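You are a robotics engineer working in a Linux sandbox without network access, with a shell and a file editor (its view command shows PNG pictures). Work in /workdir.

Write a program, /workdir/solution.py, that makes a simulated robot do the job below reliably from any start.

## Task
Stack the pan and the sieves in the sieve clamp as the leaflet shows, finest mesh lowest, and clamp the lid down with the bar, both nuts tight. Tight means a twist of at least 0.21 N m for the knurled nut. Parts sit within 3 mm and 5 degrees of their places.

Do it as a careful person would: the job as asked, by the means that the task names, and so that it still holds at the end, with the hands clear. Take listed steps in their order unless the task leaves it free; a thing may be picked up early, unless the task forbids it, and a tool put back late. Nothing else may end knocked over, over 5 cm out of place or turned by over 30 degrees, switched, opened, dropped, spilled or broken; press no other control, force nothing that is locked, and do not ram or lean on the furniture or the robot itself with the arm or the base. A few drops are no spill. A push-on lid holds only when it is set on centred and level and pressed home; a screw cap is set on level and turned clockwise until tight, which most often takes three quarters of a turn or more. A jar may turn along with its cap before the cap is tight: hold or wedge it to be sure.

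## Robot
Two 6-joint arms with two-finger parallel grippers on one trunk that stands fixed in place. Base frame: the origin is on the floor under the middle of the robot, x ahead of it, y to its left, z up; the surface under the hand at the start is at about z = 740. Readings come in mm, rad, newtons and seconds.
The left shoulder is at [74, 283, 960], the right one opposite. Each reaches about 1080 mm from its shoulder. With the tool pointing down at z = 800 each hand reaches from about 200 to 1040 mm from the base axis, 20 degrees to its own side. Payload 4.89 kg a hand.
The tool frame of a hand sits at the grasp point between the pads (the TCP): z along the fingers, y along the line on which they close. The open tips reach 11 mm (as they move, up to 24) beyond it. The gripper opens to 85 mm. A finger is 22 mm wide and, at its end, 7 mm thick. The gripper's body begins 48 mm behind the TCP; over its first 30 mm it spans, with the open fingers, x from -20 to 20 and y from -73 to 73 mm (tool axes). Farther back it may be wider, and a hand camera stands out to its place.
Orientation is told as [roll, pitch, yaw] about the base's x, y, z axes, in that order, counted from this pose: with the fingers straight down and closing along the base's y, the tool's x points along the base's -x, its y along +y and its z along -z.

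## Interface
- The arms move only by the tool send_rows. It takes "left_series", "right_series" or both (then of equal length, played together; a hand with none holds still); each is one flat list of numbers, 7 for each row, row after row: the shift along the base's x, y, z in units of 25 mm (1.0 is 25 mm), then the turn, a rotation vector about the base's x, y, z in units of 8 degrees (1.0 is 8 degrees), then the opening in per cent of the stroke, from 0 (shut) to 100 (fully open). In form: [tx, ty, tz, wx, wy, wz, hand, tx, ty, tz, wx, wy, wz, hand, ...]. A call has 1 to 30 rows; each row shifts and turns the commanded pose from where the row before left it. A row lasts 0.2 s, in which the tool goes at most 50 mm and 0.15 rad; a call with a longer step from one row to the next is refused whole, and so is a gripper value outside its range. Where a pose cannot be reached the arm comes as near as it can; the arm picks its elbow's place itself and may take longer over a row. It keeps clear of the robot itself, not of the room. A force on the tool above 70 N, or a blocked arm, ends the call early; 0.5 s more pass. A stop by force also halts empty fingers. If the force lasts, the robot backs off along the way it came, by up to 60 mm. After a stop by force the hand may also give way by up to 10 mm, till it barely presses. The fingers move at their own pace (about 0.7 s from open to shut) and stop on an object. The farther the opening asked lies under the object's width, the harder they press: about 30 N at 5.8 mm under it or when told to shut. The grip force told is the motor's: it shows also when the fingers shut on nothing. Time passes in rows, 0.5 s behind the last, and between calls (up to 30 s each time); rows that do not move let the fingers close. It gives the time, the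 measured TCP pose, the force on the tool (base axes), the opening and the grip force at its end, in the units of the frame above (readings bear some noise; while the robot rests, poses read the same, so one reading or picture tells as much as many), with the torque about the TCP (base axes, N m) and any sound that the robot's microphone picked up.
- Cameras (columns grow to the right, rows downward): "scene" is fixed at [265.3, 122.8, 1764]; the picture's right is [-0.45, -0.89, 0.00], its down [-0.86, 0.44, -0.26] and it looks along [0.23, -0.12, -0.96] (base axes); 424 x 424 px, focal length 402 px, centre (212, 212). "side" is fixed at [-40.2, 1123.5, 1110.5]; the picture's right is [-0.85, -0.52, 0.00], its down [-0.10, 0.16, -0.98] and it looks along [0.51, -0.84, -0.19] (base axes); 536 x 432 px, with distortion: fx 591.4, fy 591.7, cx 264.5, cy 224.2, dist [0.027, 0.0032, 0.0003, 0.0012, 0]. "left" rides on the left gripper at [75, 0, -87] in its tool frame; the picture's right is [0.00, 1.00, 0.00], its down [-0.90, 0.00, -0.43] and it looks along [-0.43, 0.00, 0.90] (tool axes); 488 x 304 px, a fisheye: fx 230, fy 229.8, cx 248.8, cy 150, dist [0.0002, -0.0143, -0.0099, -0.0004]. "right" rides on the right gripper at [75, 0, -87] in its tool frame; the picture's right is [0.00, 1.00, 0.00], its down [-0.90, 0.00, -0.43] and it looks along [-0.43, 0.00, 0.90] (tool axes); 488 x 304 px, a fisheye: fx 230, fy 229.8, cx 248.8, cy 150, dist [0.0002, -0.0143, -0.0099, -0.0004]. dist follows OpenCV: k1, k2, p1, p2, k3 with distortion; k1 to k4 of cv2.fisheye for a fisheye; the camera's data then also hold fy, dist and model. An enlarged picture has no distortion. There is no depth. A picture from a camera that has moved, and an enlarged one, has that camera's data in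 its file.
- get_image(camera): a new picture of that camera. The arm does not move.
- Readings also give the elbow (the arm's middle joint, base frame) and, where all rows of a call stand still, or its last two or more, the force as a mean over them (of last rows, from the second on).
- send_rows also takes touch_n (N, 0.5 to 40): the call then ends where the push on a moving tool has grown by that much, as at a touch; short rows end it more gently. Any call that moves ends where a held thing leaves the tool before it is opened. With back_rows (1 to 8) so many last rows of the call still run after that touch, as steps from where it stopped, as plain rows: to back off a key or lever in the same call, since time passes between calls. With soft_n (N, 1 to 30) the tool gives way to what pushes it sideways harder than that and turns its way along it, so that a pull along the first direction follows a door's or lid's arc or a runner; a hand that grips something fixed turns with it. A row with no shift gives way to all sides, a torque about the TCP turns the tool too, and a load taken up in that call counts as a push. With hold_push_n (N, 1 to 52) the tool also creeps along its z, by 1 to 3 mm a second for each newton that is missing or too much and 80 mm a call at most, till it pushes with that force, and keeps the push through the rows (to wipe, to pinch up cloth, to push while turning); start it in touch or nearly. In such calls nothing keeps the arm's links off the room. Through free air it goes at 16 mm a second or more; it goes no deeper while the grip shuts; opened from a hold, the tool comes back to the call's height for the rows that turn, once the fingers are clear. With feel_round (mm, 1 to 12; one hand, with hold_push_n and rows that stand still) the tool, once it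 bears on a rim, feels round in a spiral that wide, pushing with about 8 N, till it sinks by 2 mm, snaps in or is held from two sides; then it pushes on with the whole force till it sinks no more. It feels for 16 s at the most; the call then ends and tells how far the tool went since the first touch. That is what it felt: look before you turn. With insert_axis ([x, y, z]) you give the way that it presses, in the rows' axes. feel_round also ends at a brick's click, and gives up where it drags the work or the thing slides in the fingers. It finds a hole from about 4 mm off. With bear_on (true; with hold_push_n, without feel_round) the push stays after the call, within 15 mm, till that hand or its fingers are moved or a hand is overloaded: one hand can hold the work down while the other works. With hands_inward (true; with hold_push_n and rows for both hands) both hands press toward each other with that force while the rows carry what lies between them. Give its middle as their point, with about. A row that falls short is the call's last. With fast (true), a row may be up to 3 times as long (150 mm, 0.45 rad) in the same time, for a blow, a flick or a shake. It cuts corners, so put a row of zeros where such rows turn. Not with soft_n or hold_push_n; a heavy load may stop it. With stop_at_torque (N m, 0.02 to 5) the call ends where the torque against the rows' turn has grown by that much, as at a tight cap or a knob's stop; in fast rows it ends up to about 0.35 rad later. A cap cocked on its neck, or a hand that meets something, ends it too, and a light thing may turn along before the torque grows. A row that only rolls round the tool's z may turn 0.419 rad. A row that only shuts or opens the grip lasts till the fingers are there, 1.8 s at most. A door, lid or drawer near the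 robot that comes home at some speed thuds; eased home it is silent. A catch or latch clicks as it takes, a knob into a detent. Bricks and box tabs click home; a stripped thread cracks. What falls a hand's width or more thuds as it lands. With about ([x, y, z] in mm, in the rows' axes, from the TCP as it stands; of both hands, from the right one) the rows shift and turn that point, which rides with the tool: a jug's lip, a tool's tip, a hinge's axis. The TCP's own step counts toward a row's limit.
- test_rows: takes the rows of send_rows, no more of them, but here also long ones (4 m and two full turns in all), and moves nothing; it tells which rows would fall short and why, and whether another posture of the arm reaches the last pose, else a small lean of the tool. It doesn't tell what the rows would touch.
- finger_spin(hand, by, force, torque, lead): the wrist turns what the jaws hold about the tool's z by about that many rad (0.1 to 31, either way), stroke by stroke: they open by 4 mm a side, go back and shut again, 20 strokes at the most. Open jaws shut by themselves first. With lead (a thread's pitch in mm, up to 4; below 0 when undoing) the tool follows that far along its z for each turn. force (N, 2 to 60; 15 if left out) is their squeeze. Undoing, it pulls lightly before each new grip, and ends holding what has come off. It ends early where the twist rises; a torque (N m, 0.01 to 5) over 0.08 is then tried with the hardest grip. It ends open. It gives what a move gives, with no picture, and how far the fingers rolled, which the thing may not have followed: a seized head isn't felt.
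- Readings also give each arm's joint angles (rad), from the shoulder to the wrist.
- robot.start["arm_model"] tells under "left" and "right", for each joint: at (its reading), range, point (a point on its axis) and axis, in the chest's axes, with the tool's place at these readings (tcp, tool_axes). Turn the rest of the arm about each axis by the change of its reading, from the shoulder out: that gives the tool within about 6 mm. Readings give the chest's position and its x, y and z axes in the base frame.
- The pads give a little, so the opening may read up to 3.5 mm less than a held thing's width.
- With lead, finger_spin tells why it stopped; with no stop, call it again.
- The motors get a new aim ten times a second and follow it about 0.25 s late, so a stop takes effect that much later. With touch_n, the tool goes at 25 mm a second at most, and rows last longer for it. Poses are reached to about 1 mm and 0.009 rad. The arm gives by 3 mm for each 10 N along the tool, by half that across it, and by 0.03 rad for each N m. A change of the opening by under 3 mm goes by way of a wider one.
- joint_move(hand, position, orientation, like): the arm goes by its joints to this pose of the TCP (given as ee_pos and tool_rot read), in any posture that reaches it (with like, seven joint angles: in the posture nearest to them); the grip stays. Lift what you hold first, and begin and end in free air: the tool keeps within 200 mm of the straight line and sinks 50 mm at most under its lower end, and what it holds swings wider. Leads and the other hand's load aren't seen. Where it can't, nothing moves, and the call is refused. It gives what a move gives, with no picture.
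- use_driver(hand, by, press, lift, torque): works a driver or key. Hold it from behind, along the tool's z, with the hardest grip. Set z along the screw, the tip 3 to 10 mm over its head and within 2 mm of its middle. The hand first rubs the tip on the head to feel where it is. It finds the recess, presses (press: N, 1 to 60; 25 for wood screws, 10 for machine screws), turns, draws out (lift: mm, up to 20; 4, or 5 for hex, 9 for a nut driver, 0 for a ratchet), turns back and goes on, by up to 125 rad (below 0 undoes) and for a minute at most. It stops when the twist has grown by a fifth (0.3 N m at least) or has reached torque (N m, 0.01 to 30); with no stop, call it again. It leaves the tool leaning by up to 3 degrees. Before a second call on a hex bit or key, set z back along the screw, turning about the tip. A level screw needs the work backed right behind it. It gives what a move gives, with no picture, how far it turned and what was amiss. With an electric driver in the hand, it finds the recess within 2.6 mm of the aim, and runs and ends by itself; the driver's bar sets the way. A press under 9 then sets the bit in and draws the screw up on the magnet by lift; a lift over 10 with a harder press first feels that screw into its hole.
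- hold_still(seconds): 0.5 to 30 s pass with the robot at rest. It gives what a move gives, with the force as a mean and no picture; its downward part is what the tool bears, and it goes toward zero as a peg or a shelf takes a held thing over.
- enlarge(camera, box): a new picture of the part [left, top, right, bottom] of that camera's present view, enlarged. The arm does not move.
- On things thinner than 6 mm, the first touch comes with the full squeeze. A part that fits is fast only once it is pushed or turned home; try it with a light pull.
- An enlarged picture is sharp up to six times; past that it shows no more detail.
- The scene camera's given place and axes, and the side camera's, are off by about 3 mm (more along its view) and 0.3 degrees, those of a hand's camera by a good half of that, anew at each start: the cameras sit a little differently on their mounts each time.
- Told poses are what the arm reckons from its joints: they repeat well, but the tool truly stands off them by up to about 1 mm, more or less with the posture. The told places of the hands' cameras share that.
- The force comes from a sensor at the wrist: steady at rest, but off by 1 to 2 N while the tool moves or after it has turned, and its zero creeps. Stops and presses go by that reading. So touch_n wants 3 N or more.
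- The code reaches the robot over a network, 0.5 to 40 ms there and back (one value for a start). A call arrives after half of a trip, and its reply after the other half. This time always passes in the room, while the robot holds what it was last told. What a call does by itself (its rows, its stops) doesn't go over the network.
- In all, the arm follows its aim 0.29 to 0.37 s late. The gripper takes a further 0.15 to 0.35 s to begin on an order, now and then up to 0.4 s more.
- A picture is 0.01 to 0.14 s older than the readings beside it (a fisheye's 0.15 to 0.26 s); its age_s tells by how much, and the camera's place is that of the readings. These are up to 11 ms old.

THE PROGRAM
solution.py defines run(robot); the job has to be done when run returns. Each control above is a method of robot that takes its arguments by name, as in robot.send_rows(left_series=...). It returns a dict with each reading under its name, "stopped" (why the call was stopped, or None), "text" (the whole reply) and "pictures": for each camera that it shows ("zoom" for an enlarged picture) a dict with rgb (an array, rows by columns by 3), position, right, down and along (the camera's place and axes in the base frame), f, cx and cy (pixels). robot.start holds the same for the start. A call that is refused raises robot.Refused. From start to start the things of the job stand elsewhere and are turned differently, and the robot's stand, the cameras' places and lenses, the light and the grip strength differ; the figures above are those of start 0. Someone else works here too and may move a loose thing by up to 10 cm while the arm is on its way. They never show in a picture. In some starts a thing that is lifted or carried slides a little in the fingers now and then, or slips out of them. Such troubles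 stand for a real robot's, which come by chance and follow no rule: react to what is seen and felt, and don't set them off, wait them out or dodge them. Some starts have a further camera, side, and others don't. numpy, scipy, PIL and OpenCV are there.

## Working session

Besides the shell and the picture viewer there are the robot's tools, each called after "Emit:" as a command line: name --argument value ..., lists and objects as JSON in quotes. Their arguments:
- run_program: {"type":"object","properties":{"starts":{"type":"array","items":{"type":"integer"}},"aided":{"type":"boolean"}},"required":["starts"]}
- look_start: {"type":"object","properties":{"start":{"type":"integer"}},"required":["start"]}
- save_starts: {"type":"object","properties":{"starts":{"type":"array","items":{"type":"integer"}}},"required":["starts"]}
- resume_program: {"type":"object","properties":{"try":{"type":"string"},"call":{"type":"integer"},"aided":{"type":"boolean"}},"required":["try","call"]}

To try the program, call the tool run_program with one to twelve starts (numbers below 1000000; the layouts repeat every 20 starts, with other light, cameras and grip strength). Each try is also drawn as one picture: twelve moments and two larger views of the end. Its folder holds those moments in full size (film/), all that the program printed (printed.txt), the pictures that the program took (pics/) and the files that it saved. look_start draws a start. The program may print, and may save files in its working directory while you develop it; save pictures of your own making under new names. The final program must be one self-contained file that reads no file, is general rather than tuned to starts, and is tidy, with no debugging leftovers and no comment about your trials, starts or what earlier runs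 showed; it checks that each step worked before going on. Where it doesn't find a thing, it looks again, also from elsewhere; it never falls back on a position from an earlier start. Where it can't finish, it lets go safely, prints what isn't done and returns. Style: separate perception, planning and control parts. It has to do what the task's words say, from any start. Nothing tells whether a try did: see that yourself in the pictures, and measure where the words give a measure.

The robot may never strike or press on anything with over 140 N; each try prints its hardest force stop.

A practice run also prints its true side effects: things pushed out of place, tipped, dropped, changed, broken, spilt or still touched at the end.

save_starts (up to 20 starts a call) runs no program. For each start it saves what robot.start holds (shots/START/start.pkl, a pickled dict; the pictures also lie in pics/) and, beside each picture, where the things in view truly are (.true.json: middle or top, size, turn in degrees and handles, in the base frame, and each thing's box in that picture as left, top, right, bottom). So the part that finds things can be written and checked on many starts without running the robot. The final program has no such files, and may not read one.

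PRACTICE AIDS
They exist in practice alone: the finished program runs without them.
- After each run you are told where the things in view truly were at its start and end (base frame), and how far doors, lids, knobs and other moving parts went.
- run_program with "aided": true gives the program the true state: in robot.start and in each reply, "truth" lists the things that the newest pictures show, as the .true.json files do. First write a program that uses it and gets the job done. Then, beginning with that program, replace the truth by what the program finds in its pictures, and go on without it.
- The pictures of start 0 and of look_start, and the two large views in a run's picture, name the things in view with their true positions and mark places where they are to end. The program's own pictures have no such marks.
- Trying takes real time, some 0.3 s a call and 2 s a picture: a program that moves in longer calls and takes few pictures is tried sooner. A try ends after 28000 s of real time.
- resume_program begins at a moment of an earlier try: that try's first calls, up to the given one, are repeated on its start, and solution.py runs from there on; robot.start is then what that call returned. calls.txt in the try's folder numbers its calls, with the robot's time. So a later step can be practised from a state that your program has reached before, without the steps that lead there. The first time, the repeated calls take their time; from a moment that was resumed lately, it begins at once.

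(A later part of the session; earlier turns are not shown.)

Emit:
resume_program --try "028_start219" --call 263 --aided true

```text
start 219: the program ran to its end; ended at 1102 s after 120 calls; force stops 0; side effects: none; picture: runs/029_start219/film.png
truly, at the start (base frame, mm): sieve clamp middle [669.0, -33.0, 843.0], turned -127.0 degrees; sieve pan middle [695.0, -274.0, 758.0], turned -90.0 degrees; purple sieve middle [818.0, 28.0, 754.0], turned -179.0 degrees; blue sieve middle [567.0, 284.0, 758.0], turned 119.0 degrees; green sieve middle [803.0, -274.0, 758.0], turned -90.0 degrees; yellow sieve middle [649.0, 154.0, 758.0], turned -107.0 degrees; orange sieve middle [775.0, 154.0, 758.0], turned 31.0 degrees; red sieve middle [498.0, 19.0, 754.0], turned 28.0 degrees; sieve lid middle [681.0, 287.0, 761.0], turned -98.0 degrees; clamp bar middle [566.0, -296.0, 759.0], turned 12.0 degrees; knurled nut middle [458.0, -223.0, 748.0], turned 92.0 degrees; knurled nut middle [625.0, -172.0, 748.0], turned -73.0 degrees; sieve clamp tray middle [695.0, -330.0, 746.0], turned -90.0 degrees; sieve tray middle [673.0, 232.0, 745.0], turned -98.0 degrees; sieve stack leaflet middle [976.0, -79.0, 873.0], turned -91.0 degrees
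truly, at the end (base frame, mm): sieve clamp middle [669.0, -33.0, 843.0], turned -127.0 degrees; sieve pan middle [668.0, -33.0, 772.0], turned -128.0 degrees; purple sieve middle [669.0, -33.0, 794.0], turned -127.0 degrees; blue sieve middle [668.0, -33.0, 816.0], turned 53.0 degrees; green sieve middle [669.0, -33.0, 838.0], turned 52.0 degrees; yellow sieve middle [669.0, -33.0, 860.0], turned -127.0 degrees; orange sieve middle [668.0, -33.0, 882.0], turned 52.0 degrees; red sieve middle [668.0, -33.0, 904.0], turned 52.0 degrees; sieve lid middle [668.0, -33.0, 929.0], turned -136.0 degrees; clamp bar middle [668.0, -33.0, 927.0], turned 53.0 degrees; knurled nut middle [631.0, -82.0, 941.0], turned 4.0 degrees; knurled nut middle [706.0, 17.0, 942.0], turned 100.0 degrees; sieve clamp tray middle [695.0, -330.0, 746.0], turned -90.0 degrees; sieve stack leaflet middle [976.0, -79.0, 873.0], turned -91.0 degrees; sieve tray middle [673.0, 232.0, 745.0], turned -98.0 degrees
43.0], -127.0), ([631.0, -82.0, 941.0], 33.0), ([706.0, 17.0, 942.0], 88.0)]
thr 0.24 per 0.04 dz 0 t 0.01 0.01 0.01 -0.02 turned 20 w 30.0 28.8 g 20.8 stopped in row 10 (left hand): the torque grew by  | [([669.0, -33.0, 843.0], -127.0), ([631.0, -82.0, 941.0], 29.0), ([706.0, 17.0, 942.0], 88.0)]
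thr 0.27 per 0.04 dz 0 t -0.02 0.02 0.07 -0.04 turned 69 w 30.0 29.6 g 21.1  | [([669.0, -33.0, 843.0], -127.0), ([631.0, -82.0, 941.0], 17.0), ([706.0, 17.0, 942.0], 89.0)]
thr None per 0.04 dz 0 t -0.02 -0.07 0.1 -0.02 turned 68 w 29.2 29.2 g 20.5  | [([669.0, -33.0, 843.0], -127.0), ([631.0, -82.0, 941.0], 12.0), ([706.0, 17.0, 942.0], 89.0)]
thr None per 0.04 dz 0 t -0.01 -0.1 0.07 -0.02 turned 68 w 29.6 28.8 g 21.0  | [([669.0, -33.0, 843.0], -127.0), ([631.0, -82.0, 941.0], 10.0), ([706.0, 17.0, 942.0], 90.0)]
thr None per 0.14 dz 0 t -0.01 -0.1 0.05 -0.04 turned 68 w 29.6 28.8 g 20.7  | [([669.0, -33.0, 843.0], -127.0), ([631.0, -82.0, 941.0], 9.0), ([706.0, 17.0, 942.0], 91.0)]
thr None per 0.14 dz 0 t -0.02 -0.07 -0.03 -0.02 turned 69 w 29.6 29.2 g 20.8  | [([669.0, -33.0, 843.0], -127.0), ([631.0, -82.0, 941.0], 8.0), ([706.0, 17.0, 942.0], 92.0)]
thr None per 0.4 dz 0 t -0.01 -0.05 -0.14 -0.05 turned 69 w 29.6 29.2 g 20.5  | [([669.0, -33.0, 843.0], -127.0), ([631.0, -82.0, 941.0], 7.0), ([706.0, 17.0, 942.0], 93.0)]
thr None per 0.4 dz 0 t -0.02 -0.04 -0.12 -0.04 turned 69 w 30.0 29.2 g 20.6  | [([669.0, -33.0, 843.0], -127.0), ([631.0, -82.0, 941.0], 6.0), ([706.0, 17.0, 942.0], 93.0)]
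thr None per 0.04 dz 3 t -0.01 -0.05 -0.13 -0.03 turned 69 w 30.0 29.2 g 20.3  | [([669.0, -33.0, 843.0], -127.0), ([631.0, -82.0, 941.0], 5.0), ([706.0, 17.0, 942.0], 95.0)]
thr None per 0.04 dz 7 t -0.01 -0.05 -0.12 -0.04 turned 68 w 30.0 29.6 g 21.2  | [([669.0, -33.0, 843.0], -127.0), ([631.0, -82.0, 941.0], 5.0), ([706.0, 17.0, 942.0], 96.0)]
thr None per 0.04 dz -3 t -0.02 -0.04 -0.07 -0.02 turned 69 w 30.0 29.6 g 21.0  | [([669.0, -33.0, 843.0], -127.0), ([631.0, -82.0, 941.0], 4.0), ([706.0, 17.0, 942.0], 97.0)]
[(-0.04, 30.0), (-0.09, 29.6), (-0.1, 29.6), (-0.15, 29.2), (-0.07, 29.2), (0.04, 28.8), (0.11, 29.2), (0.12, 29.2), (0.08, 29.6), (0.07, 29.6), (0.02, 30.0), (0.0, 30.0), (-0.01, 30.0), (-0.01, 30.0), (-0.03, 30.0), (-0.09, 29.6), (-0.15, 29.6), (-0.12, 29.2), (0.01, 28.8), (0.13, 29.2), (0.12, 29.2), (0.1, 29.6), (0.02, 29.6), (0.03, 30.0)]
[([669.0, -33.0, 843.0], -127.0), ([631.0, -82.0, 941.0], 4.0), ([706.0, 17.0, 942.0], 100.0)]
right grip 16.4
```

```bash
cd /workdir; ls runs | tail -3; sed 's/(\[669.0, -33.0, 843.0\], -127.0), //' runs/029_start219/printed.txt | cut -c1-260
```

```text
028_start221
028_start222
029_start219
[([631.0, -82.0, 942.0], -122.0), ([706.0, 17.0, 942.0], 88.0)]
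thr 0.06 per 0.04 dz 0 t 0.01 0.01 0.01 -0.01 turned 69 w 29.6 29.6 g 20.7  | [([631.0, -82.0, 941.0], 170.0), ([706.0, 17.0, 942.0], 88.0)]
thr 0.06 per 0.04 dz 0 t 0.03 0.04 -0.04 -0.05 turned 69 w 29.2 29.2 g 21.1  | [([631.0, -82.0, 941.0], 100.0), ([706.0, 17.0, 942.0], 88.0)]
thr 0.06 per 0.04 dz 0 t -0.02 -0.03 -0.08 -0.02 turned 48 w 29.6 29.2 g 20.7 stopped in row 22 (left hand): the torque grew by  | [([631.0, -82.0, 941.0], 59.0), ([706.0, 17.0, 942.0], 88.0)]
thr 0.1 per 0.04 dz 0 t -0.01 0.02 -0.07 -0.01 turned 3 w 30.0 30.0 g 20.7 stopped in row 3 (left hand): the torque grew by t | [([631.0, -82.0, 941.0], 56.0), ([706.0, 17.0, 942.0], 88.0)]
thr 0.14 per 0.04 dz 0 t 0.0 0.04 -0.02 0.01 turned 5 w 29.6 29.6 g 20.9 stopped in row 3 (left hand): the torque grew by t | [([631.0, -82.0, 941.0], 50.0), ([706.0, 17.0, 942.0], 88.0)]
thr 0.18 per 0.04 dz 0 t 0.01 0.03 -0.02 0.0 turned 13 w 29.2 29.2 g 21.0 stopped in row 7 (left hand): the torque grew by t | [([631.0, -82.0, 941.0], 37.0), ([706.0, 17.0, 942.0], 88.0)]
thr 0.21 per 0.04 dz 0 t 0.01 -0.03 -0.04 0.01 turned 16 w 30.0 29.2 g 20.7 stopped in row 8 (left hand): the torque grew by t | [([631.0, -82.0, 941.0], 33.0), ([706.0, 17.0, 942.0], 88.0)]
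thr 0.24 per 0.04 dz 0 t 0.01 0.01 0.01 -0.02 turned 20 w 30.0 28.8 g 20.8 stopped in row 10 (left hand): the torque grew by  | [([631.0, -82.0, 941.0], 29.0), ([706.0, 17.0, 942.0], 88.0)]
thr 0.27 per 0.04 dz 0 t -0.02 0.02 0.07 -0.04 turned 69 w 30.0 29.6 g 21.1  | [([631.0, -82.0, 941.0], 17.0), ([706.0, 17.0, 942.0], 89.0)]
thr None per 0.04 dz 0 t -0.02 -0.07 0.1 -0.02 turned 68 w 29.2 29.2 g 20.5  | [([631.0, -82.0, 941.0], 12.0), ([706.0, 17.0, 942.0], 89.0)]
thr None per 0.04 dz 0 t -0.01 -0.1 0.07 -0.02 turned 68 w 29.6 28.8 g 21.0  | [([631.0, -82.0, 941.0], 10.0), ([706.0, 17.0, 942.0], 90.0)]
thr None per 0.14 dz 0 t -0.01 -0.1 0.05 -0.04 turned 68 w 29.6 28.8 g 20.7  | [([631.0, -82.0, 941.0], 9.0), ([706.0, 17.0, 942.0], 91.0)]
thr None per 0.14 dz 0 t -0.02 -0.07 -0.03 -0.02 turned 69 w 29.6 29.2 g 20.8  | [([631.0, -82.0, 941.0], 8.0), ([706.0, 17.0, 942.0], 92.0)]
thr None per 0.4 dz 0 t -0.01 -0.05 -0.14 -0.05 turned 69 w 29.6 29.2 g 20.5  | [([631.0, -82.0, 941.0], 7.0), ([706.0, 17.0, 942.0], 93.0)]
thr None per 0.4 dz 0 t -0.02 -0.04 -0.12 -0.04 turned 69 w 30.0 29.2 g 20.6  | [([631.0, -82.0, 941.0], 6.0), ([706.0, 17.0, 942.0], 93.0)]
thr None per 0.04 dz 3 t -0.01 -0.05 -0.13 -0.03 turned 69 w 30.0 29.2 g 20.3  | [([631.0, -82.0, 941.0], 5.0), ([706.0, 17.0, 942.0], 95.0)]
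thr None per 0.04 dz 7 t -0.01 -0.05 -0.12 -0.04 turned 68 w 30.0 29.6 g 21.2  | [([631.0, -82.0, 941.0], 5.0), ([706.0, 17.0, 942.0], 96.0)]
thr None per 0.04 dz -3 t -0.02 -0.04 -0.07 -0.02 turned 69 w 30.0 29.6 g 21.0  | [([631.0, -82.0, 941.0], 4.0), ([706.0, 17.0, 942.0], 97.0)]
[(-0.04, 30.0), (-0.09, 29.6), (-0.1, 29.6), (-0.15, 29.2), (-0.07, 29.2), (0.04, 28.8), (0.11, 29.2), (0.12, 29.2), (0.08, 29.6), (0.07, 29.6), (0.02, 30.0), (0.0, 30.0), (-0.01, 30.0), (-0.01, 30.0), (-0.03, 30.0), (-0.09, 29.6), (-0.15, 29.6), (-0.12, 29.2)
[([631.0, -82.0, 941.0], 4.0), ([706.0, 17.0, 942.0], 100.0)]
right grip 16.4
```

```bash
cd /workdir
cat > ex/t2.py <<'EOF'
import numpy as np
S='left'; R={}
def run(robot):
    R['r']=robot.start
    def rows(rs,**o):
        R['r']=robot.send_rows(**{S+'_series':[float(v) for r in rs for v in r]},**o); return R['r']
    def yaw(): return R['r'][S+'_tool_rot'][2]
    def tq(): return R['r'][S+'_torque'][2]
    def turn(a,g,per=0.13,tail=3,**o):
        n=max(1,int(np.ceil(abs(a)/per))); return rows(([[0,0,0,0,0,a/n/np.radians(8),g]]*n+[[0,0,0,0,0,0,g]]*tail)[:30],**o)
    def nut():
        T=robot.enlarge(camera=S,box=[200,150,300,250]).get('truth') or []
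        if isinstance(T,dict): T=T.get('things',T)
        R['T']=T
        return [(t['centre'][:2],t['yaw']) if 'clamp' in t['name'] else t['yaw'] for t in T if 'nut' in t['name'] or t['name']=='sieve clamp']
    A=np.array([630.8,-83.4,960.4]); B=np.array([705.4,15.4,960.4])
    def home(P,g,dz=0,y=3):
        d=(P+[0,0,dz]-np.array(R['r'][S+'_ee_pos']))/25; a=np.radians(y)-yaw(); n=max(1,int(np.ceil(abs(a)/0.13)),int(np.linalg.norm(d))+1)
        rows([[*(d/n),0,0,a/n/np.radians(8),g]]*n+[[0,0,0,0,0,0,g]]*3)
    def over(P,Q): home(P,50,45); home(Q,50,45); home(Q,50,0)
    def stroke(P,thr,per=0.04,ang=1.2,y=3,**o):
        home(P,50,0,y); t0=tq(); y0=yaw(); rows([[0,0,0,0,0,0,0]]); t1=tq(); w=R['r'][S+'_width']
        if thr: o['stop_at_torque']=max(thr-(t1-t0),0.02)
        r=turn(-ang,0,per,0,**o); t2=tq(); y1=yaw(); g=r[S+'_grasp_force']; st=(r['stopped'] or '')[:18]; w2=r[S+'_width']
        rows([[0,0,0,0,0,0,50]]); t3=tq()
        print(f'thr {thr} per {per} t {t0} {t1} {t2} {t3} turned {np.degrees(y0-y1):.0f} w {w} {w2} g {g} {st} | {nut()} {R["r"]["time_s"]}')
        return bool(st)
    print(nut()); print([t for t in R['T'] if 'nut' in t['name']][:1])
    for P,Q in ((A,B),(B,A),(A,B),(B,B)):
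        print('nut at',P)
        for k in range(6):
            if stroke(P,0.22): break
        for k in range(2): stroke(P,0.4)
        if P is not Q: over(P,Q)
    print('peak')
    for thr in (0.23,0.25,0.27,0.29):
        for y in (3,13,23): stroke(B,thr,y=y)
    for thr in (0.27,0.31):
        for y in (3,13): stroke(B,thr,0.13,y=y)
    print('top press')
    for g,thr in ((12,0.2),(12,0.3),(12,0.4)):
        home(B,50,30); home(B,g,30); rows([[0,0,-3/25,0,0,0,g]]*8,touch_n=5); print(R['r'][S+'_ee_pos'])
        rows([[0,0,0,0,0,0,g]]*6,hold_push_n=40); t1=tq(); y0=yaw()
        r=turn(-0.8,g,0.04,0,hold_push_n=40,stop_at_torque=thr); print(thr,t1,tq(),np.degrees(y0-yaw()),r['stopped'],r[S+'_wrist_force'],r[S+'_width'])
        home(B,g,30,np.degrees(yaw())); home(B,50,30); print(nut())
EOF
cp ex/t2.py solution.py
```

```text
(no output)
```

Emit:
resume_program --try "028_start219" --call 263 --aided true

```text
start 219: the program ran to its end; ended at 1259 s after 189 calls; force stops 0; side effects: none; picture: runs/030_start219/film.png
truly, at the start (base frame, mm): sieve clamp middle [669.0, -33.0, 843.0], turned -127.0 degrees; sieve pan middle [695.0, -274.0, 758.0], turned -90.0 degrees; purple sieve middle [818.0, 28.0, 754.0], turned -179.0 degrees; blue sieve middle [567.0, 284.0, 758.0], turned 119.0 degrees; green sieve middle [803.0, -274.0, 758.0], turned -90.0 degrees; yellow sieve middle [649.0, 154.0, 758.0], turned -107.0 degrees; orange sieve middle [775.0, 154.0, 758.0], turned 31.0 degrees; red sieve middle [498.0, 19.0, 754.0], turned 28.0 degrees; sieve lid middle [681.0, 287.0, 761.0], turned -98.0 degrees; clamp bar middle [566.0, -296.0, 759.0], turned 12.0 degrees; knurled nut middle [458.0, -223.0, 748.0], turned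 92.0 degrees; knurled nut middle [625.0, -172.0, 748.0], turned -73.0 degrees; sieve clamp tray middle [695.0, -330.0, 746.0], turned -90.0 degrees; sieve tray middle [673.0, 232.0, 745.0], turned -98.0 degrees; sieve stack leaflet middle [976.0, -79.0, 873.0], turned -91.0 degrees
truly, at the end (base frame, mm): sieve clamp middle [669.0, -33.0, 843.0], turned -127.0 degrees; sieve pan middle [668.0, -33.0, 772.0], turned -128.0 degrees; purple sieve middle [669.0, -33.0, 794.0], turned -127.0 degrees; blue sieve middle [668.0, -33.0, 816.0], turned 53.0 degrees; green sieve middle [669.0, -33.0, 838.0], turned 52.0 degrees; yellow sieve middle [669.0, -33.0, 860.0], turned -127.0 degrees; orange sieve middle [669.0, -33.0, 882.0], turned 52.0 degrees; red sieve middle [668.0, -33.0, 904.0], turned 51.0 degrees; sieve lid middle [668.0, -33.0, 929.0], turned -136.0 degrees; clamp bar middle [669.0, -33.0, 927.0], turned 53.0 degrees; knurled nut middle [631.0, -82.0, 941.0], turned 12.0 degrees; knurled nut middle [706.0, 17.0, 941.0], turned -20.0 degrees; sieve stack leaflet middle [976.0, -79.0, 873.0], turned -91.0 degrees; sieve tray middle [673.0, 232.0, 745.0], turned -98.0 degrees; sieve clamp tray middle [695.0, -330.0, 746.0], turned -90.0 degrees
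-127.0), 12.0, -14.0] 1103.7
thr 0.23 per 0.04 t 0.01 0.03 -0.2 -0.02 turned 23 w 29.6 28.8 g 20.7 stopped in row 12  | [([669.0, -33.0], -127.0), 12.0, -14.0] 1112.0
thr 0.25 per 0.04 t -0.01 -0.03 -0.07 0.01 turned 4 w 29.2 29.2 g 21.0 stopped in row 4 ( | [([669.0, -33.0], -127.0), 12.0, -14.0] 1117.1
thr 0.25 per 0.04 t 0.02 0.01 -0.05 0.0 turned 14 w 30.0 29.2 g 21.0 stopped in row 8 ( | [([669.0, -33.0], -127.0), 12.0, -14.0] 1124.2
thr 0.25 per 0.04 t 0.0 0.03 -0.16 -0.01 turned 24 w 29.6 28.8 g 20.7 stopped in row 13  | [([669.0, -33.0], -127.0), 12.0, -15.0] 1132.7
thr 0.27 per 0.04 t -0.01 -0.03 -0.13 0.0 turned 4 w 29.2 29.2 g 20.7 stopped in row 4 ( | [([669.0, -33.0], -127.0), 12.0, -15.0] 1138.5
thr 0.27 per 0.04 t 0.01 -0.02 0.0 0.0 turned 15 w 30.0 29.2 g 20.6 stopped in row 8 ( | [([669.0, -33.0], -127.0), 12.0, -15.0] 1146.0
thr 0.27 per 0.04 t -0.01 0.04 -0.14 0.01 turned 25 w 29.6 28.8 g 20.5 stopped in row 13  | [([669.0, -33.0], -127.0), 12.0, -15.0] 1154.3
thr 0.29 per 0.04 t 0.02 -0.02 0.17 -0.04 turned 68 w 29.2 29.2 g 20.4  | [([669.0, -33.0], -127.0), 12.0, -17.0] 1168.3
thr 0.29 per 0.04 t 0.0 -0.01 -0.13 0.0 turned 17 w 30.0 29.2 g 20.9 stopped in row 9 ( | [([669.0, -33.0], -127.0), 12.0, -17.0] 1178.1
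thr 0.29 per 0.04 t -0.01 0.03 -0.17 -0.01 turned 27 w 29.6 29.2 g 19.9 stopped in row 14  | [([669.0, -33.0], -127.0), 12.0, -18.0] 1187.0
thr 0.27 per 0.13 t 0.0 -0.02 -0.02 -0.01 turned 68 w 29.6 29.2 g 20.9 stopped in row 10  | [([669.0, -33.0], -127.0), 12.0, -18.0] 1194.6
thr 0.27 per 0.13 t 0.0 0.01 -0.11 -0.01 turned 18 w 30.0 29.2 g 20.8 stopped in row 4 ( | [([669.0, -33.0], -127.0), 12.0, -18.0] 1202.3
thr 0.31 per 0.13 t -0.01 -0.01 0.16 -0.03 turned 69 w 29.6 29.2 g 21.0  | [([669.0, -33.0], -127.0), 12.0, -19.0] 1212.2
thr 0.31 per 0.13 t -0.01 0.0 -0.12 -0.01 turned 19 w 30.0 29.2 g 20.7 stopped in row 4 ( | [([669.0, -33.0], -127.0), 12.0, -19.0] 1220.5
top press
[705.6, 14.9, 974.3]
0.2 0.0 -0.02 0.0 stopped in row 2 (left hand): the torque grew by the amount asked; the commanded pose is now the measured one [-0.9, -0.5, 4.2] 10.5
[([669.0, -33.0], -127.0), 12.0, -19.0]
[705.5, 15.0, 974.3]
0.3 0.03 0.02 0.2291831180523295 stopped in row 2 (left hand): the torque grew by the amount asked; the commanded pose is now the measured one [-1.8, -0.7, 3.8] 10.5
[([669.0, -33.0], -127.0), 12.0, -19.0]
[705.6, 14.5, 974.2]
0.4 -0.02 0.3 44.86259535874346 None [2.5, -8.6, 39.8] 11.1
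[([669.0, -33.0], -127.0), 12.0, -20.0]
```

```bash
cd /workdir; sed 's/(\[669.0, -33.0\], -127.0), //' runs/030_start219/printed.txt | cut -c1-330 | head -36
```

```text
[-122.0, 88.0]
[{'name': 'knurled nut', 'centre': [631.0, -82.0, 942.0], 'size': [30.0, 30.0, 17.0], 'yaw': -122.0, 'tilt': 0, 'foot_top_z': [933.0, 950.0]}]
nut at [630.8 -83.4 960.4]
thr 0.22 per 0.04 t 0.01 0.01 0.02 -0.02 turned 69 w 29.6 29.6 g 20.7  | [170.0, 88.0] 891.4
thr 0.22 per 0.04 t 0.0 0.01 0.0 -0.03 turned 68 w 29.2 29.2 g 20.6  | [101.0, 88.0] 903.7
thr 0.22 per 0.04 t -0.02 -0.03 0.03 -0.03 turned 69 w 29.6 28.8 g 20.9  | [39.0, 88.0] 918.2
thr 0.22 per 0.04 t 0.01 -0.01 -0.11 -0.02 turned 20 w 29.6 28.8 g 20.7 stopped in row 11  | [29.0, 88.0] 927.9
thr 0.4 per 0.04 t -0.02 0.03 0.09 0.0 turned 68 w 30.0 29.6 g 21.3  | [16.0, 88.0] 941.6
thr 0.4 per 0.04 t 0.01 -0.02 0.09 -0.04 turned 68 w 29.2 29.2 g 20.9  | [11.0, 88.0] 955.9
nut at [705.4  15.4 960.4]
thr 0.22 per 0.04 t -0.02 0.03 -0.07 -0.01 turned 57 w 30.0 28.8 g 21.1 stopped in row 26  | [12.0, 52.0] 975.9
thr 0.4 per 0.04 t 0.02 0.09 0.22 -0.04 turned 68 w 29.2 29.2 g 21.3  | [12.0, 12.0] 990.8
thr 0.4 per 0.04 t -0.02 -0.01 0.12 0.0 turned 69 w 29.6 30.0 g 21.0  | [12.0, -4.0] 1006.5
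nut at [630.8 -83.4 960.4]
thr 0.22 per 0.04 t 0.02 0.01 -0.02 -0.01 turned 8 w 29.6 29.2 g 20.4 stopped in row 5 ( | [12.0, -4.0] 1019.8
thr 0.4 per 0.04 t 0.0 -0.04 0.25 -0.03 turned 68 w 29.6 29.2 g 20.1  | [12.0, -4.0] 1031.3
thr 0.4 per 0.04 t -0.02 -0.06 0.3 -0.02 turned 68 w 29.6 29.2 g 21.1  | [12.0, -4.0] 1046.7
nut at [705.4  15.4 960.4]
thr 0.22 per 0.04 t 0.0 0.05 -0.06 -0.01 turned 1 w 29.6 29.6 g 20.5 stopped in row 3 ( | [12.0, -4.0] 1059.2
thr 0.4 per 0.04 t 0.01 0.0 0.13 -0.02 turned 68 w 29.6 29.6 g 20.3  | [12.0, -11.0] 1073.8
thr 0.4 per 0.04 t 0.0 -0.04 0.13 -0.03 turned 68 w 29.2 29.6 g 20.7  | [12.0, -14.0] 1089.6
peak
thr 0.23 per 0.04 t 0.0 -0.02 -0.13 -0.01 turned 3 w 29.2 29.2 g 20.3 stopped in row 3 ( | [12.0, -14.0] 1096.5
thr 0.23 per 0.04 t 0.0 -0.02 -0.07 0.02 turned 13 w 30.0 29.2 g 20.8 stopped in row 8 ( | [12.0, -14.0] 1103.7
thr 0.23 per 0.04 t 0.01 0.03 -0.2 -0.02 turned 23 w 29.6 28.8 g 20.7 stopped in row 12  | [12.0, -14.0] 1112.0
thr 0.25 per 0.04 t -0.01 -0.03 -0.07 0.01 turned 4 w 29.2 29.2 g 21.0 stopped in row 4 ( | [12.0, -14.0] 1117.1
thr 0.25 per 0.04 t 0.02 0.01 -0.05 0.0 turned 14 w 30.0 29.2 g 21.0 stopped in row 8 ( | [12.0, -14.0] 1124.2
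thr 0.25 per 0.04 t 0.0 0.03 -0.16 -0.01 turned 24 w 29.6 28.8 g 20.7 stopped in row 13  | [12.0, -15.0] 1132.7
thr 0.27 per 0.04 t -0.01 -0.03 -0.13 0.0 turned 4 w 29.2 29.2 g 20.7 stopped in row 4 ( | [12.0, -15.0] 1138.5
thr 0.27 per 0.04 t 0.01 -0.02 0.0 0.0 turned 15 w 30.0 29.2 g 20.6 stopped in row 8 ( | [12.0, -15.0] 1146.0
thr 0.27 per 0.04 t -0.01 0.04 -0.14 0.01 turned 25 w 29.6 28.8 g 20.5 stopped in row 13  | [12.0, -15.0] 1154.3
thr 0.29 per 0.04 t 0.02 -0.02 0.17 -0.04 turned 68 w 29.2 29.2 g 20.4  | [12.0, -17.0] 1168.3
thr 0.29 per 0.04 t 0.0 -0.01 -0.13 0.0 turned 17 w 30.0 29.2 g 20.9 stopped in row 9 ( | [12.0, -17.0] 1178.1
thr 0.29 per 0.04 t -0.01 0.03 -0.17 -0.01 turned 27 w 29.6 29.2 g 19.9 stopped in row 14  | [12.0, -18.0] 1187.0
thr 0.27 per 0.13 t 0.0 -0.02 -0.02 -0.01 turned 68 w 29.6 29.2 g 20.9 stopped in row 10  | [12.0, -18.0] 1194.6
thr 0.27 per 0.13 t 0.0 0.01 -0.11 -0.01 turned 18 w 30.0 29.2 g 20.8 stopped in row 4 ( | [12.0, -18.0] 1202.3
```

```bash
cd /workdir; sed -n 1,135p src/50_planning.py; cat ex/edit.py
```

```text
# ======================================================================================
# Planning
# ======================================================================================

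class Bench:
    """What is known of the table, which stands in a corner of the room, and of the things on it."""

    def __init__(self, table):
        self.table = table
        self.leaflet = None
        self.frames = {}    # the loose things whose places are known
        self.surveyed = {}  # those known only from the scene camera, as it saw them
        self.stacked = []   # the parts that are in the clamp
        self.setbacks = 0   # in the step that is under way
        self.rng = np.random.default_rng(0)

    def whim(self):
        """A random merit that grows with the setbacks, so that a step is not tried again in the same way."""
        return 3 * self.setbacks * self.rng.normal()

    def note(self, name, frame):
        """Enter a place measured from near by. It also tells how far the scene camera is off there."""
        seen = self.surveyed.pop(name, None)
        if seen and frame.tilt < TOPPLED_TILT:
            error = (frame.p - seen.p) * [1, 1, 0]
            self.frames.update({other: place.shifted(error) for other, place in self.surveyed.items()
                                if other in self.frames})
        self.frames = {other: place for other, place in self.frames.items()     # no thing is known by two names
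                       if KINDS[other] is not KINDS[name] or np.linalg.norm(place.p - frame.p) > 18}
        self.frames[name] = frame

    def seat(self, name):
        return self.frames["clamp"] @ SEATS[name]

    def is_seated(self, name):
        """Whether a part lies on its seat; a nut may be anywhere along the thread."""
        error = self.seat(name).inverse() @ self.frames[name]
        if name in NUTS:
            return np.linalg.norm(error.p + UP * NUT_TRAVEL / 2) < 8 and error.tilt < 8 * DEG
        turned = 0 if name == "lid" else abs(wrap(error.yaw, np.pi))
        return np.linalg.norm(error.p) < 3 and max(error.tilt, turned) < 4.5 * DEG

    def ground(self, point):
        """The height of the table under a point, or of the tray or the clamp's plate that lies there."""
        for name in ("clamp", *TRAYS):
            frame, floor = self.frames.get(name), KINDS[name].shape.solids[0]
            if frame and (np.abs(frame.to_local(point)[:2]) < floor.size).all():
                return frame.p[2] + floor.z1
        return TABLE_Z

    def rod_tip(self, point):
        """The shape and the frame of the tip of the rod that is nearer to this point."""
        side = np.sign(self.frames["clamp"].to_local(point)[0]) or 1
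        shape = ROD_TIP_IN_BAR if "bar" in self.stacked else ROD_TIP
        return shape, self.frames["clamp"] @ Frame.upright(side * ROD_X, 0, ROD_HEIGHT)

    def taken_places(self):
        return [frame.p for name, frame in self.frames.items() if name not in TRAYS]

    def loaded_clamp(self):
        """The clamp's shape with what is in it."""
        load = [replace(solid, z0=solid.z0 + SEATS[name].p[2], z1=solid.z1 + SEATS[name].p[2],
                        x=SEATS[name].p[0]) for name in self.stacked for solid in KINDS[name].shape.solids]
        return replace(CLAMP, solids=CLAMP.solids + load)

    def shape(self, name):
        return self.loaded_clamp() if name == "clamp" else KINDS[name].shape

    def blockers(self, but):
        """The tall things that may hide others in a picture."""
        tall = [(LEAFLET, self.leaflet)] if self.leaflet else []
        if "clamp" in self.frames and but != "clamp":
            tall.append((self.loaded_clamp(), self.frames["clamp"]))
        return tall

    def obstacles(self, but=()):
        """(solid, frame, weight): a distance from the solid counts that many times."""
        far, side, _ = TABLE_HALF
        found = [(Solid((far, side), -40, 0), self.table, 8),
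                 (Solid((168, 600), 0, 800), Frame.upright(0, 0, 0), 2),    # the robot's stand
                 (Solid((500, 3000), -740, 2000, x=far + 490), self.table, 1),
                 (Solid((3000, 500), -740, 2000, y=-side - 497), self.table, 1)]
        if self.leaflet:
            found.append((LEAFLET_BULK, self.leaflet, 0.7))
        else:
            found.append((Solid((120, side), 0, 270, x=far - 120), self.table, 1))
        if "clamp" not in self.frames:
            found.append((Solid((far - 110, side), 0, 215, x=110), self.table, 1))
        for name, frame in self.frames.items():
            if name in TRAYS:
                floor, *rims = TRAY.solids
                found += [(floor, frame, 8)] + [(rim, frame, 1) for rim in rims]
            elif name not in but:
                found += [(solid, frame, 1) for solid in self.shape(name).solids]
        return found

    def travel_obstacles(self):
        """The obstacles, and the layer over the table in which a loose thing may lie unnoticed."""
        return self.obstacles() + [(Solid(TABLE_HALF[:2], 0, 36), self.table, 2)]

    def free_spots(self, kind):
        """Points of the bare table with room for a thing of this kind and the fingers round it."""
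        room = kind.radius + 45
        axes = (np.arange(-half + room, half - room, 30) for half in TABLE_HALF[:2])
        spots = self.table.to_world([(x, y, 0) for x, y in itertools.product(*axes)])
        gaps = [solid.distance(frame.to_local(spots)) for solid, frame, _ in self.obstacles()[1:]]
        return spots[np.min(gaps, 0) > room]


def gripper_balls(opening):
    """Balls (x, y, z, radius) that fill the gripper, in its own frame."""
    tip, pad = -tip_reach(opening), opening / 2
    balls = [(0, 0, 85, 38), (0, 0, 125, 40), (0, 0, 165, 40), (0, 0, 205, 42),
             (-81, 0, 100, 22), (-52, 0, 110, 18), (38, 0, 100, 22)]
    for side in (-1, 1):
        balls += [(x, side * (pad + 3.5), tip + 3.5, 3.5) for x in (-8, 0, 8)]
        balls += [(x, side * (pad + 6.5), tip + z, 7) for x in (-4.5, 4.5) for z in (13, 24, 35)]
        balls += [(0, side * (pad + 16), tip + 52, 15), (0, side * 60, 58, 16), (0, side * 55, 82, 18)]
        balls += [(x, side * (pad / 2 + 10), tip + 62, 13) for x in (-8, 8)]
    return np.array(balls, float)


def closing_balls(kind):
    """Balls that fill what the gripper sweeps as it shuts on a thing, and a margin inside its pads."""
    shut = gripper_balls(kind.width)
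    inside = shut - np.outer(np.sign(shut[:, 1]), [0, 7, 0, 0])
    return np.vstack([gripper_balls(kind.opening), shut, inside[inside[:, 3] < 4]])


def load_balls(kind, hold):
    """Balls that stand for a held thing."""
    points = hold.to_world(kind.shape.edges(-UP * 1e4)[0][::4])
    return np.column_stack([points, np.full(len(points), 5.0)])


def sub(path, pairs):
    s=open(path).read()
    for a,b in pairs:
        assert s.count(a)==1,(path,a,s.count(a))
        s=s.replace(a,b)
    open(path,'w').write(s)
def cut(path,start,end,new):
    s=open(path).read(); i=s.index(start); j=s.index(end,i) if end else len(s)
    open(path,'w').write(s[:i]+new+s[j:])
```

```bash
cd /workdir; cat src/40_survey.py; cat build.sh
```

```text
# ======================================================================================
# Perception: finding the things on the table
# ======================================================================================

class Plan:
    """The edges and colours that some views show on a level plane, on a grid whose rows run along x."""

    def __init__(self, views, low, high, z, cell=2.0):
        self.cell = cell
        self.points = np.stack(np.broadcast_arrays(
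            np.arange(low[0], high[0], cell)[:, None], np.arange(low[1], high[1], cell), z), -1)
        self.field = np.zeros((*self.points.shape[:2], 2), np.float32)
        self.colours = np.zeros(self.points.shape, np.float32)
        coarse, cover = self.points[::3, ::3], np.zeros(self.points.shape[:2], np.float32)
        for view in views:
            seen = view.shows(coarse.reshape(-1, 3)).reshape(coarse.shape[:2]).astype(np.uint8)
            seen = cv2.resize(cv2.erode(seen, np.ones((2, 2))), self.field.shape[1::-1]) > 0
            if seen.any():
                box = tuple(slice(index.min(), index.max() + 1) for index in seen.nonzero())
                pixels = cell * view.scale(self.points[seen].mean(0))
                tone = sample(blur(view.tone, 0.3 * pixels), view.project(self.points[box]))
                self.field[box] += edge_field(tone) * seen[box][..., None]
                self.colours[seen] = tone[seen[box]] - view.grey
                cover += seen
        self.field = blur(self.field / np.maximum(cover, 1)[..., None], 0.7)

    def match(self, shape, yaw):
        """For each cell, how well the shape's edges are met with the shape standing there."""
        points, ways = (values @ turn(UP * yaw).T for values in shape.edges(UP * 1e4))
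        level = np.abs(ways[:, 2]) < 0.5
        cells, ways = np.round(points[level, :2] / self.cell).astype(int), ways[level]
        half = np.abs(cells).max(0)
        kernel = np.zeros((*(2 * half + 1), 2), np.float32)
        doubled = np.stack([ways[:, 0] ** 2 - ways[:, 1] ** 2, -2 * ways[:, 0] * ways[:, 1]], 1)
        np.add.at(kernel, tuple((cells + half).T), doubled / len(cells))
        return sum(cv2.filter2D(self.field[..., i], -1, kernel[..., i], borderType=cv2.BORDER_CONSTANT)
                   for i in (0, 1))

    def candidates(self, shape, yaws, apart, count):
        """The best matches as (score, frame), no two of them nearer than `apart`."""
        scores = np.array([self.match(shape, yaw) for yaw in yaws])
        return [(score, Frame.upright(*self.points[i, j], yaws[scores[:, i, j].argmax()]))
                for score, i, j in self.peaks(scores.max(0), apart, count)]

    def peaks(self, scores, apart, count):
        """The highest scores as (score, row, column), no two of them nearer than `apart`."""
        scores, found = scores.astype(np.float32), []
        for _ in range(count):
            i, j = np.unravel_index(scores.argmax(), scores.shape)
            found.append((scores[i, j], i, j))
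            cv2.circle(scores, (int(j), int(i)), int(apart / self.cell), -1, -1)
        return found


def colour_of(kind, frame, views):
    """A thing's log colour against the grey of its surroundings, or None if it is not in view."""
    points, readings = frame.to_world(kind.patches), []
    for view in views:
        seen = points[view.shows(points)]
        if len(seen):
            readings.append(sample(view.tone, view.project(seen)) - view.grey)
    return np.median(np.vstack(readings), 0) if readings else None


def colour_mismatch(name, colour):
    """How unlike this thing's colour a reading is; 0.4 lies between the two nearest sieves."""
    if colour is None:
        return 9.0
    chroma = colour @ np.array([[1, -1, 0], np.array([1, 1, -2]) / np.sqrt(3)]).T
    chroma = unit(chroma) * np.clip((np.linalg.norm(chroma, axis=-1, keepdims=True) - 0.1) / 0.13, 0, 1)
    hue, brightness = COLOURS[name]
    expected = 0 if hue is None else heading(hue * DEG)[:2]
    return np.hypot(np.linalg.norm(chroma - expected, axis=-1), 0.5 * (colour.mean(-1) - brightness))


def has_colour(name, frame, views):
    """Whether what stands there looks like this thing, and like no other of its kind."""
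    colour = colour_of(KINDS[name], frame, views)
    best = min(colour_mismatch(other, colour) for other in KINDS if KINDS[other] is KINDS[name])
    return colour_mismatch(name, colour) <= min(best, 0.45)


def find_table(scene, others):
    """The table's front edge is the last long step from dark to bright; its outline then gives its middle."""
    strip = Plan([scene], (100, -500), (420, 500), TABLE_Z, 4.0)
    light = strip.colours.mean(2)
    steps = ((light[3:] - light[:-3] > 0.12) & (light[3:] > -0.5) & (light[3:] != 0)).mean(1)
    front = strip.points[np.flatnonzero(steps >= 0.7 * steps.max())[-1], 0, 0]
    plan = Plan([scene, *others], (100, -1100), (1400, 1100), TABLE_Z, 4.0)
    at_front = np.abs(plan.points[..., 0] - TABLE_HALF[0] - front) < 9
    _, i, j = plan.peaks(np.where(at_front, plan.match(TABLE, 0), -1), 0, 1)[0]
    return Frame(plan.points[i, j])


def find_leaflet(view, table):
    back = table @ Frame(np.array([205.0, 0, 2]), LEAFLET_LEAN)
    fit = fit_shape(LEAFLET, back, [view], np.array([90, 330, 1, 0, 0, 0.14]))
    return fit.frame if fit.good(0.7, 100) else None


def is_apart(point, places, distance):
    return all(np.hypot(*(point - place)[:2]) > distance for place in places)


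def find_things(names, views, table, taken):
    """The frames of those of the named things that the views show, away from the taken places."""
    found = {}
    for kind in dict.fromkeys(KINDS[name] for name in names):
        wanted = [name for name in names if KINDS[name] is kind]
        ground = TABLE_Z + (TRAY_FLOOR / 2 if wanted[0] in PARTS else 0)
        plan = Plan(views, table.p - TABLE_HALF, table.p + TABLE_HALF, ground + kind.height)
        yaws = np.arange(-kind.period / 2, kind.period / 2, 4.5 / kind.radius) if kind.period else [0.0]
        places = [] if kind is TRAY_KIND else [*taken, *(frame.p for frame in found.values())]
        spread = leeway(xy=12, yaw=0.05 * bool(kind.period))
        fits = [fit_shape(kind.shape, frame, views, spread, tries=1)
                for score, frame in plan.candidates(kind.shape, yaws, min(kind.radius, 60), len(wanted) + 9)
                if score > kind.least_support - 0.1 and is_apart(frame.p, places, min(0.6 * kind.radius, 30))]
        fits = [fit for fit in fits if fit.good(kind.least_support, 20)]
        colours = [colour_of(kind, fit.frame, views) for fit in fits]
        mismatch = np.array([[colour_mismatch(name, colour) for colour in colours] for name in wanted])
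        later = 0.001 * np.arange(len(wanted))[:, None]     # of two alike, the one needed first is left missing
        cost = np.where(mismatch < 0.35, mismatch - later - [fit.support for fit in fits], 9)
        found.update({wanted[i]: fits[j].frame for i, j in zip(*linear_sum_assignment(cost)) if cost[i, j] < 9})
    return found


def find_blots(name, views, table, taken):
    """Frames at the largest patches of a part's colour away from the taken places; it may lie there toppled."""
    kind = KINDS[name]
    plan = Plan(views, table.p - TABLE_HALF, table.p + TABLE_HALF, TABLE_Z + kind.width / 2)
    alike = colour_mismatch(name, plan.colours) < (0.2 if COLOURS[name][0] is None else 0.4)
    shares = blur(alike.astype(np.float32), kind.width / 2 / plan.cell)
    points = [plan.points[i, j] for share, i, j in plan.peaks(shares, kind.width, 8) if share > 0.06]
    return [Frame.upright(x, y, TABLE_Z + kind.height) for x, y, z in points if is_apart((x, y, z), taken, 30)][:3]


def turned_to_labels(frame, view):
    """A sieve's frame turned so that its white labels lie on its y axis; unchanged if its wall is hidden."""
    spokes = ring(1.0, 0.0, 360)
    wall = frame.to_world([38.2 * spokes - UP * depth for depth in (2, 6, 7.5, 10, 12.5, 15, 16, 19.5)])
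    facing = (spokes * unit(frame.to_local(view.camera.p) * [1, 1, 0] - 38 * spokes)).sum(1)
    weight = np.clip(facing - 0.2, 0, 0.5) * view.shows(wall[0]) * view.shows(wall[-1])
    if weight.sum() < 15:
        return frame
    whiteness = sample(view.tone, view.project(wall)).min(2)
    contrast = np.sort(whiteness[1:-1], 0)[-2] - whiteness[[0, -1]].mean(0)
    threshold = max(0.4 * np.percentile(contrast[weight > weight.max() / 3], 90), 0.15)
    angles, yaws = np.arange(360) * DEG, np.arange(-90, 90) * DEG
    labelled = np.abs(wrap(angles - yaws[:, None] - np.pi / 2, np.pi)) < LABEL_SPAN / 2
    score = labelled @ (weight * np.clip(2.5 * (contrast / threshold - 1), -1, 1))
    return frame.spun(yaws[np.argmax(score - np.abs(yaws))])


#!/bin/bash
# build.sh [dev [mode [probe]]]
cd /workdir; cat src/*.py > solution.py; [ "$1" = dev ] && sed "s/^#MODE#/MODE='${2:-plain}'; PROBE=${3:-False}/" ex/hooks.py >> solution.py; python3 -m py_compile solution.py && wc -l solution.py
```

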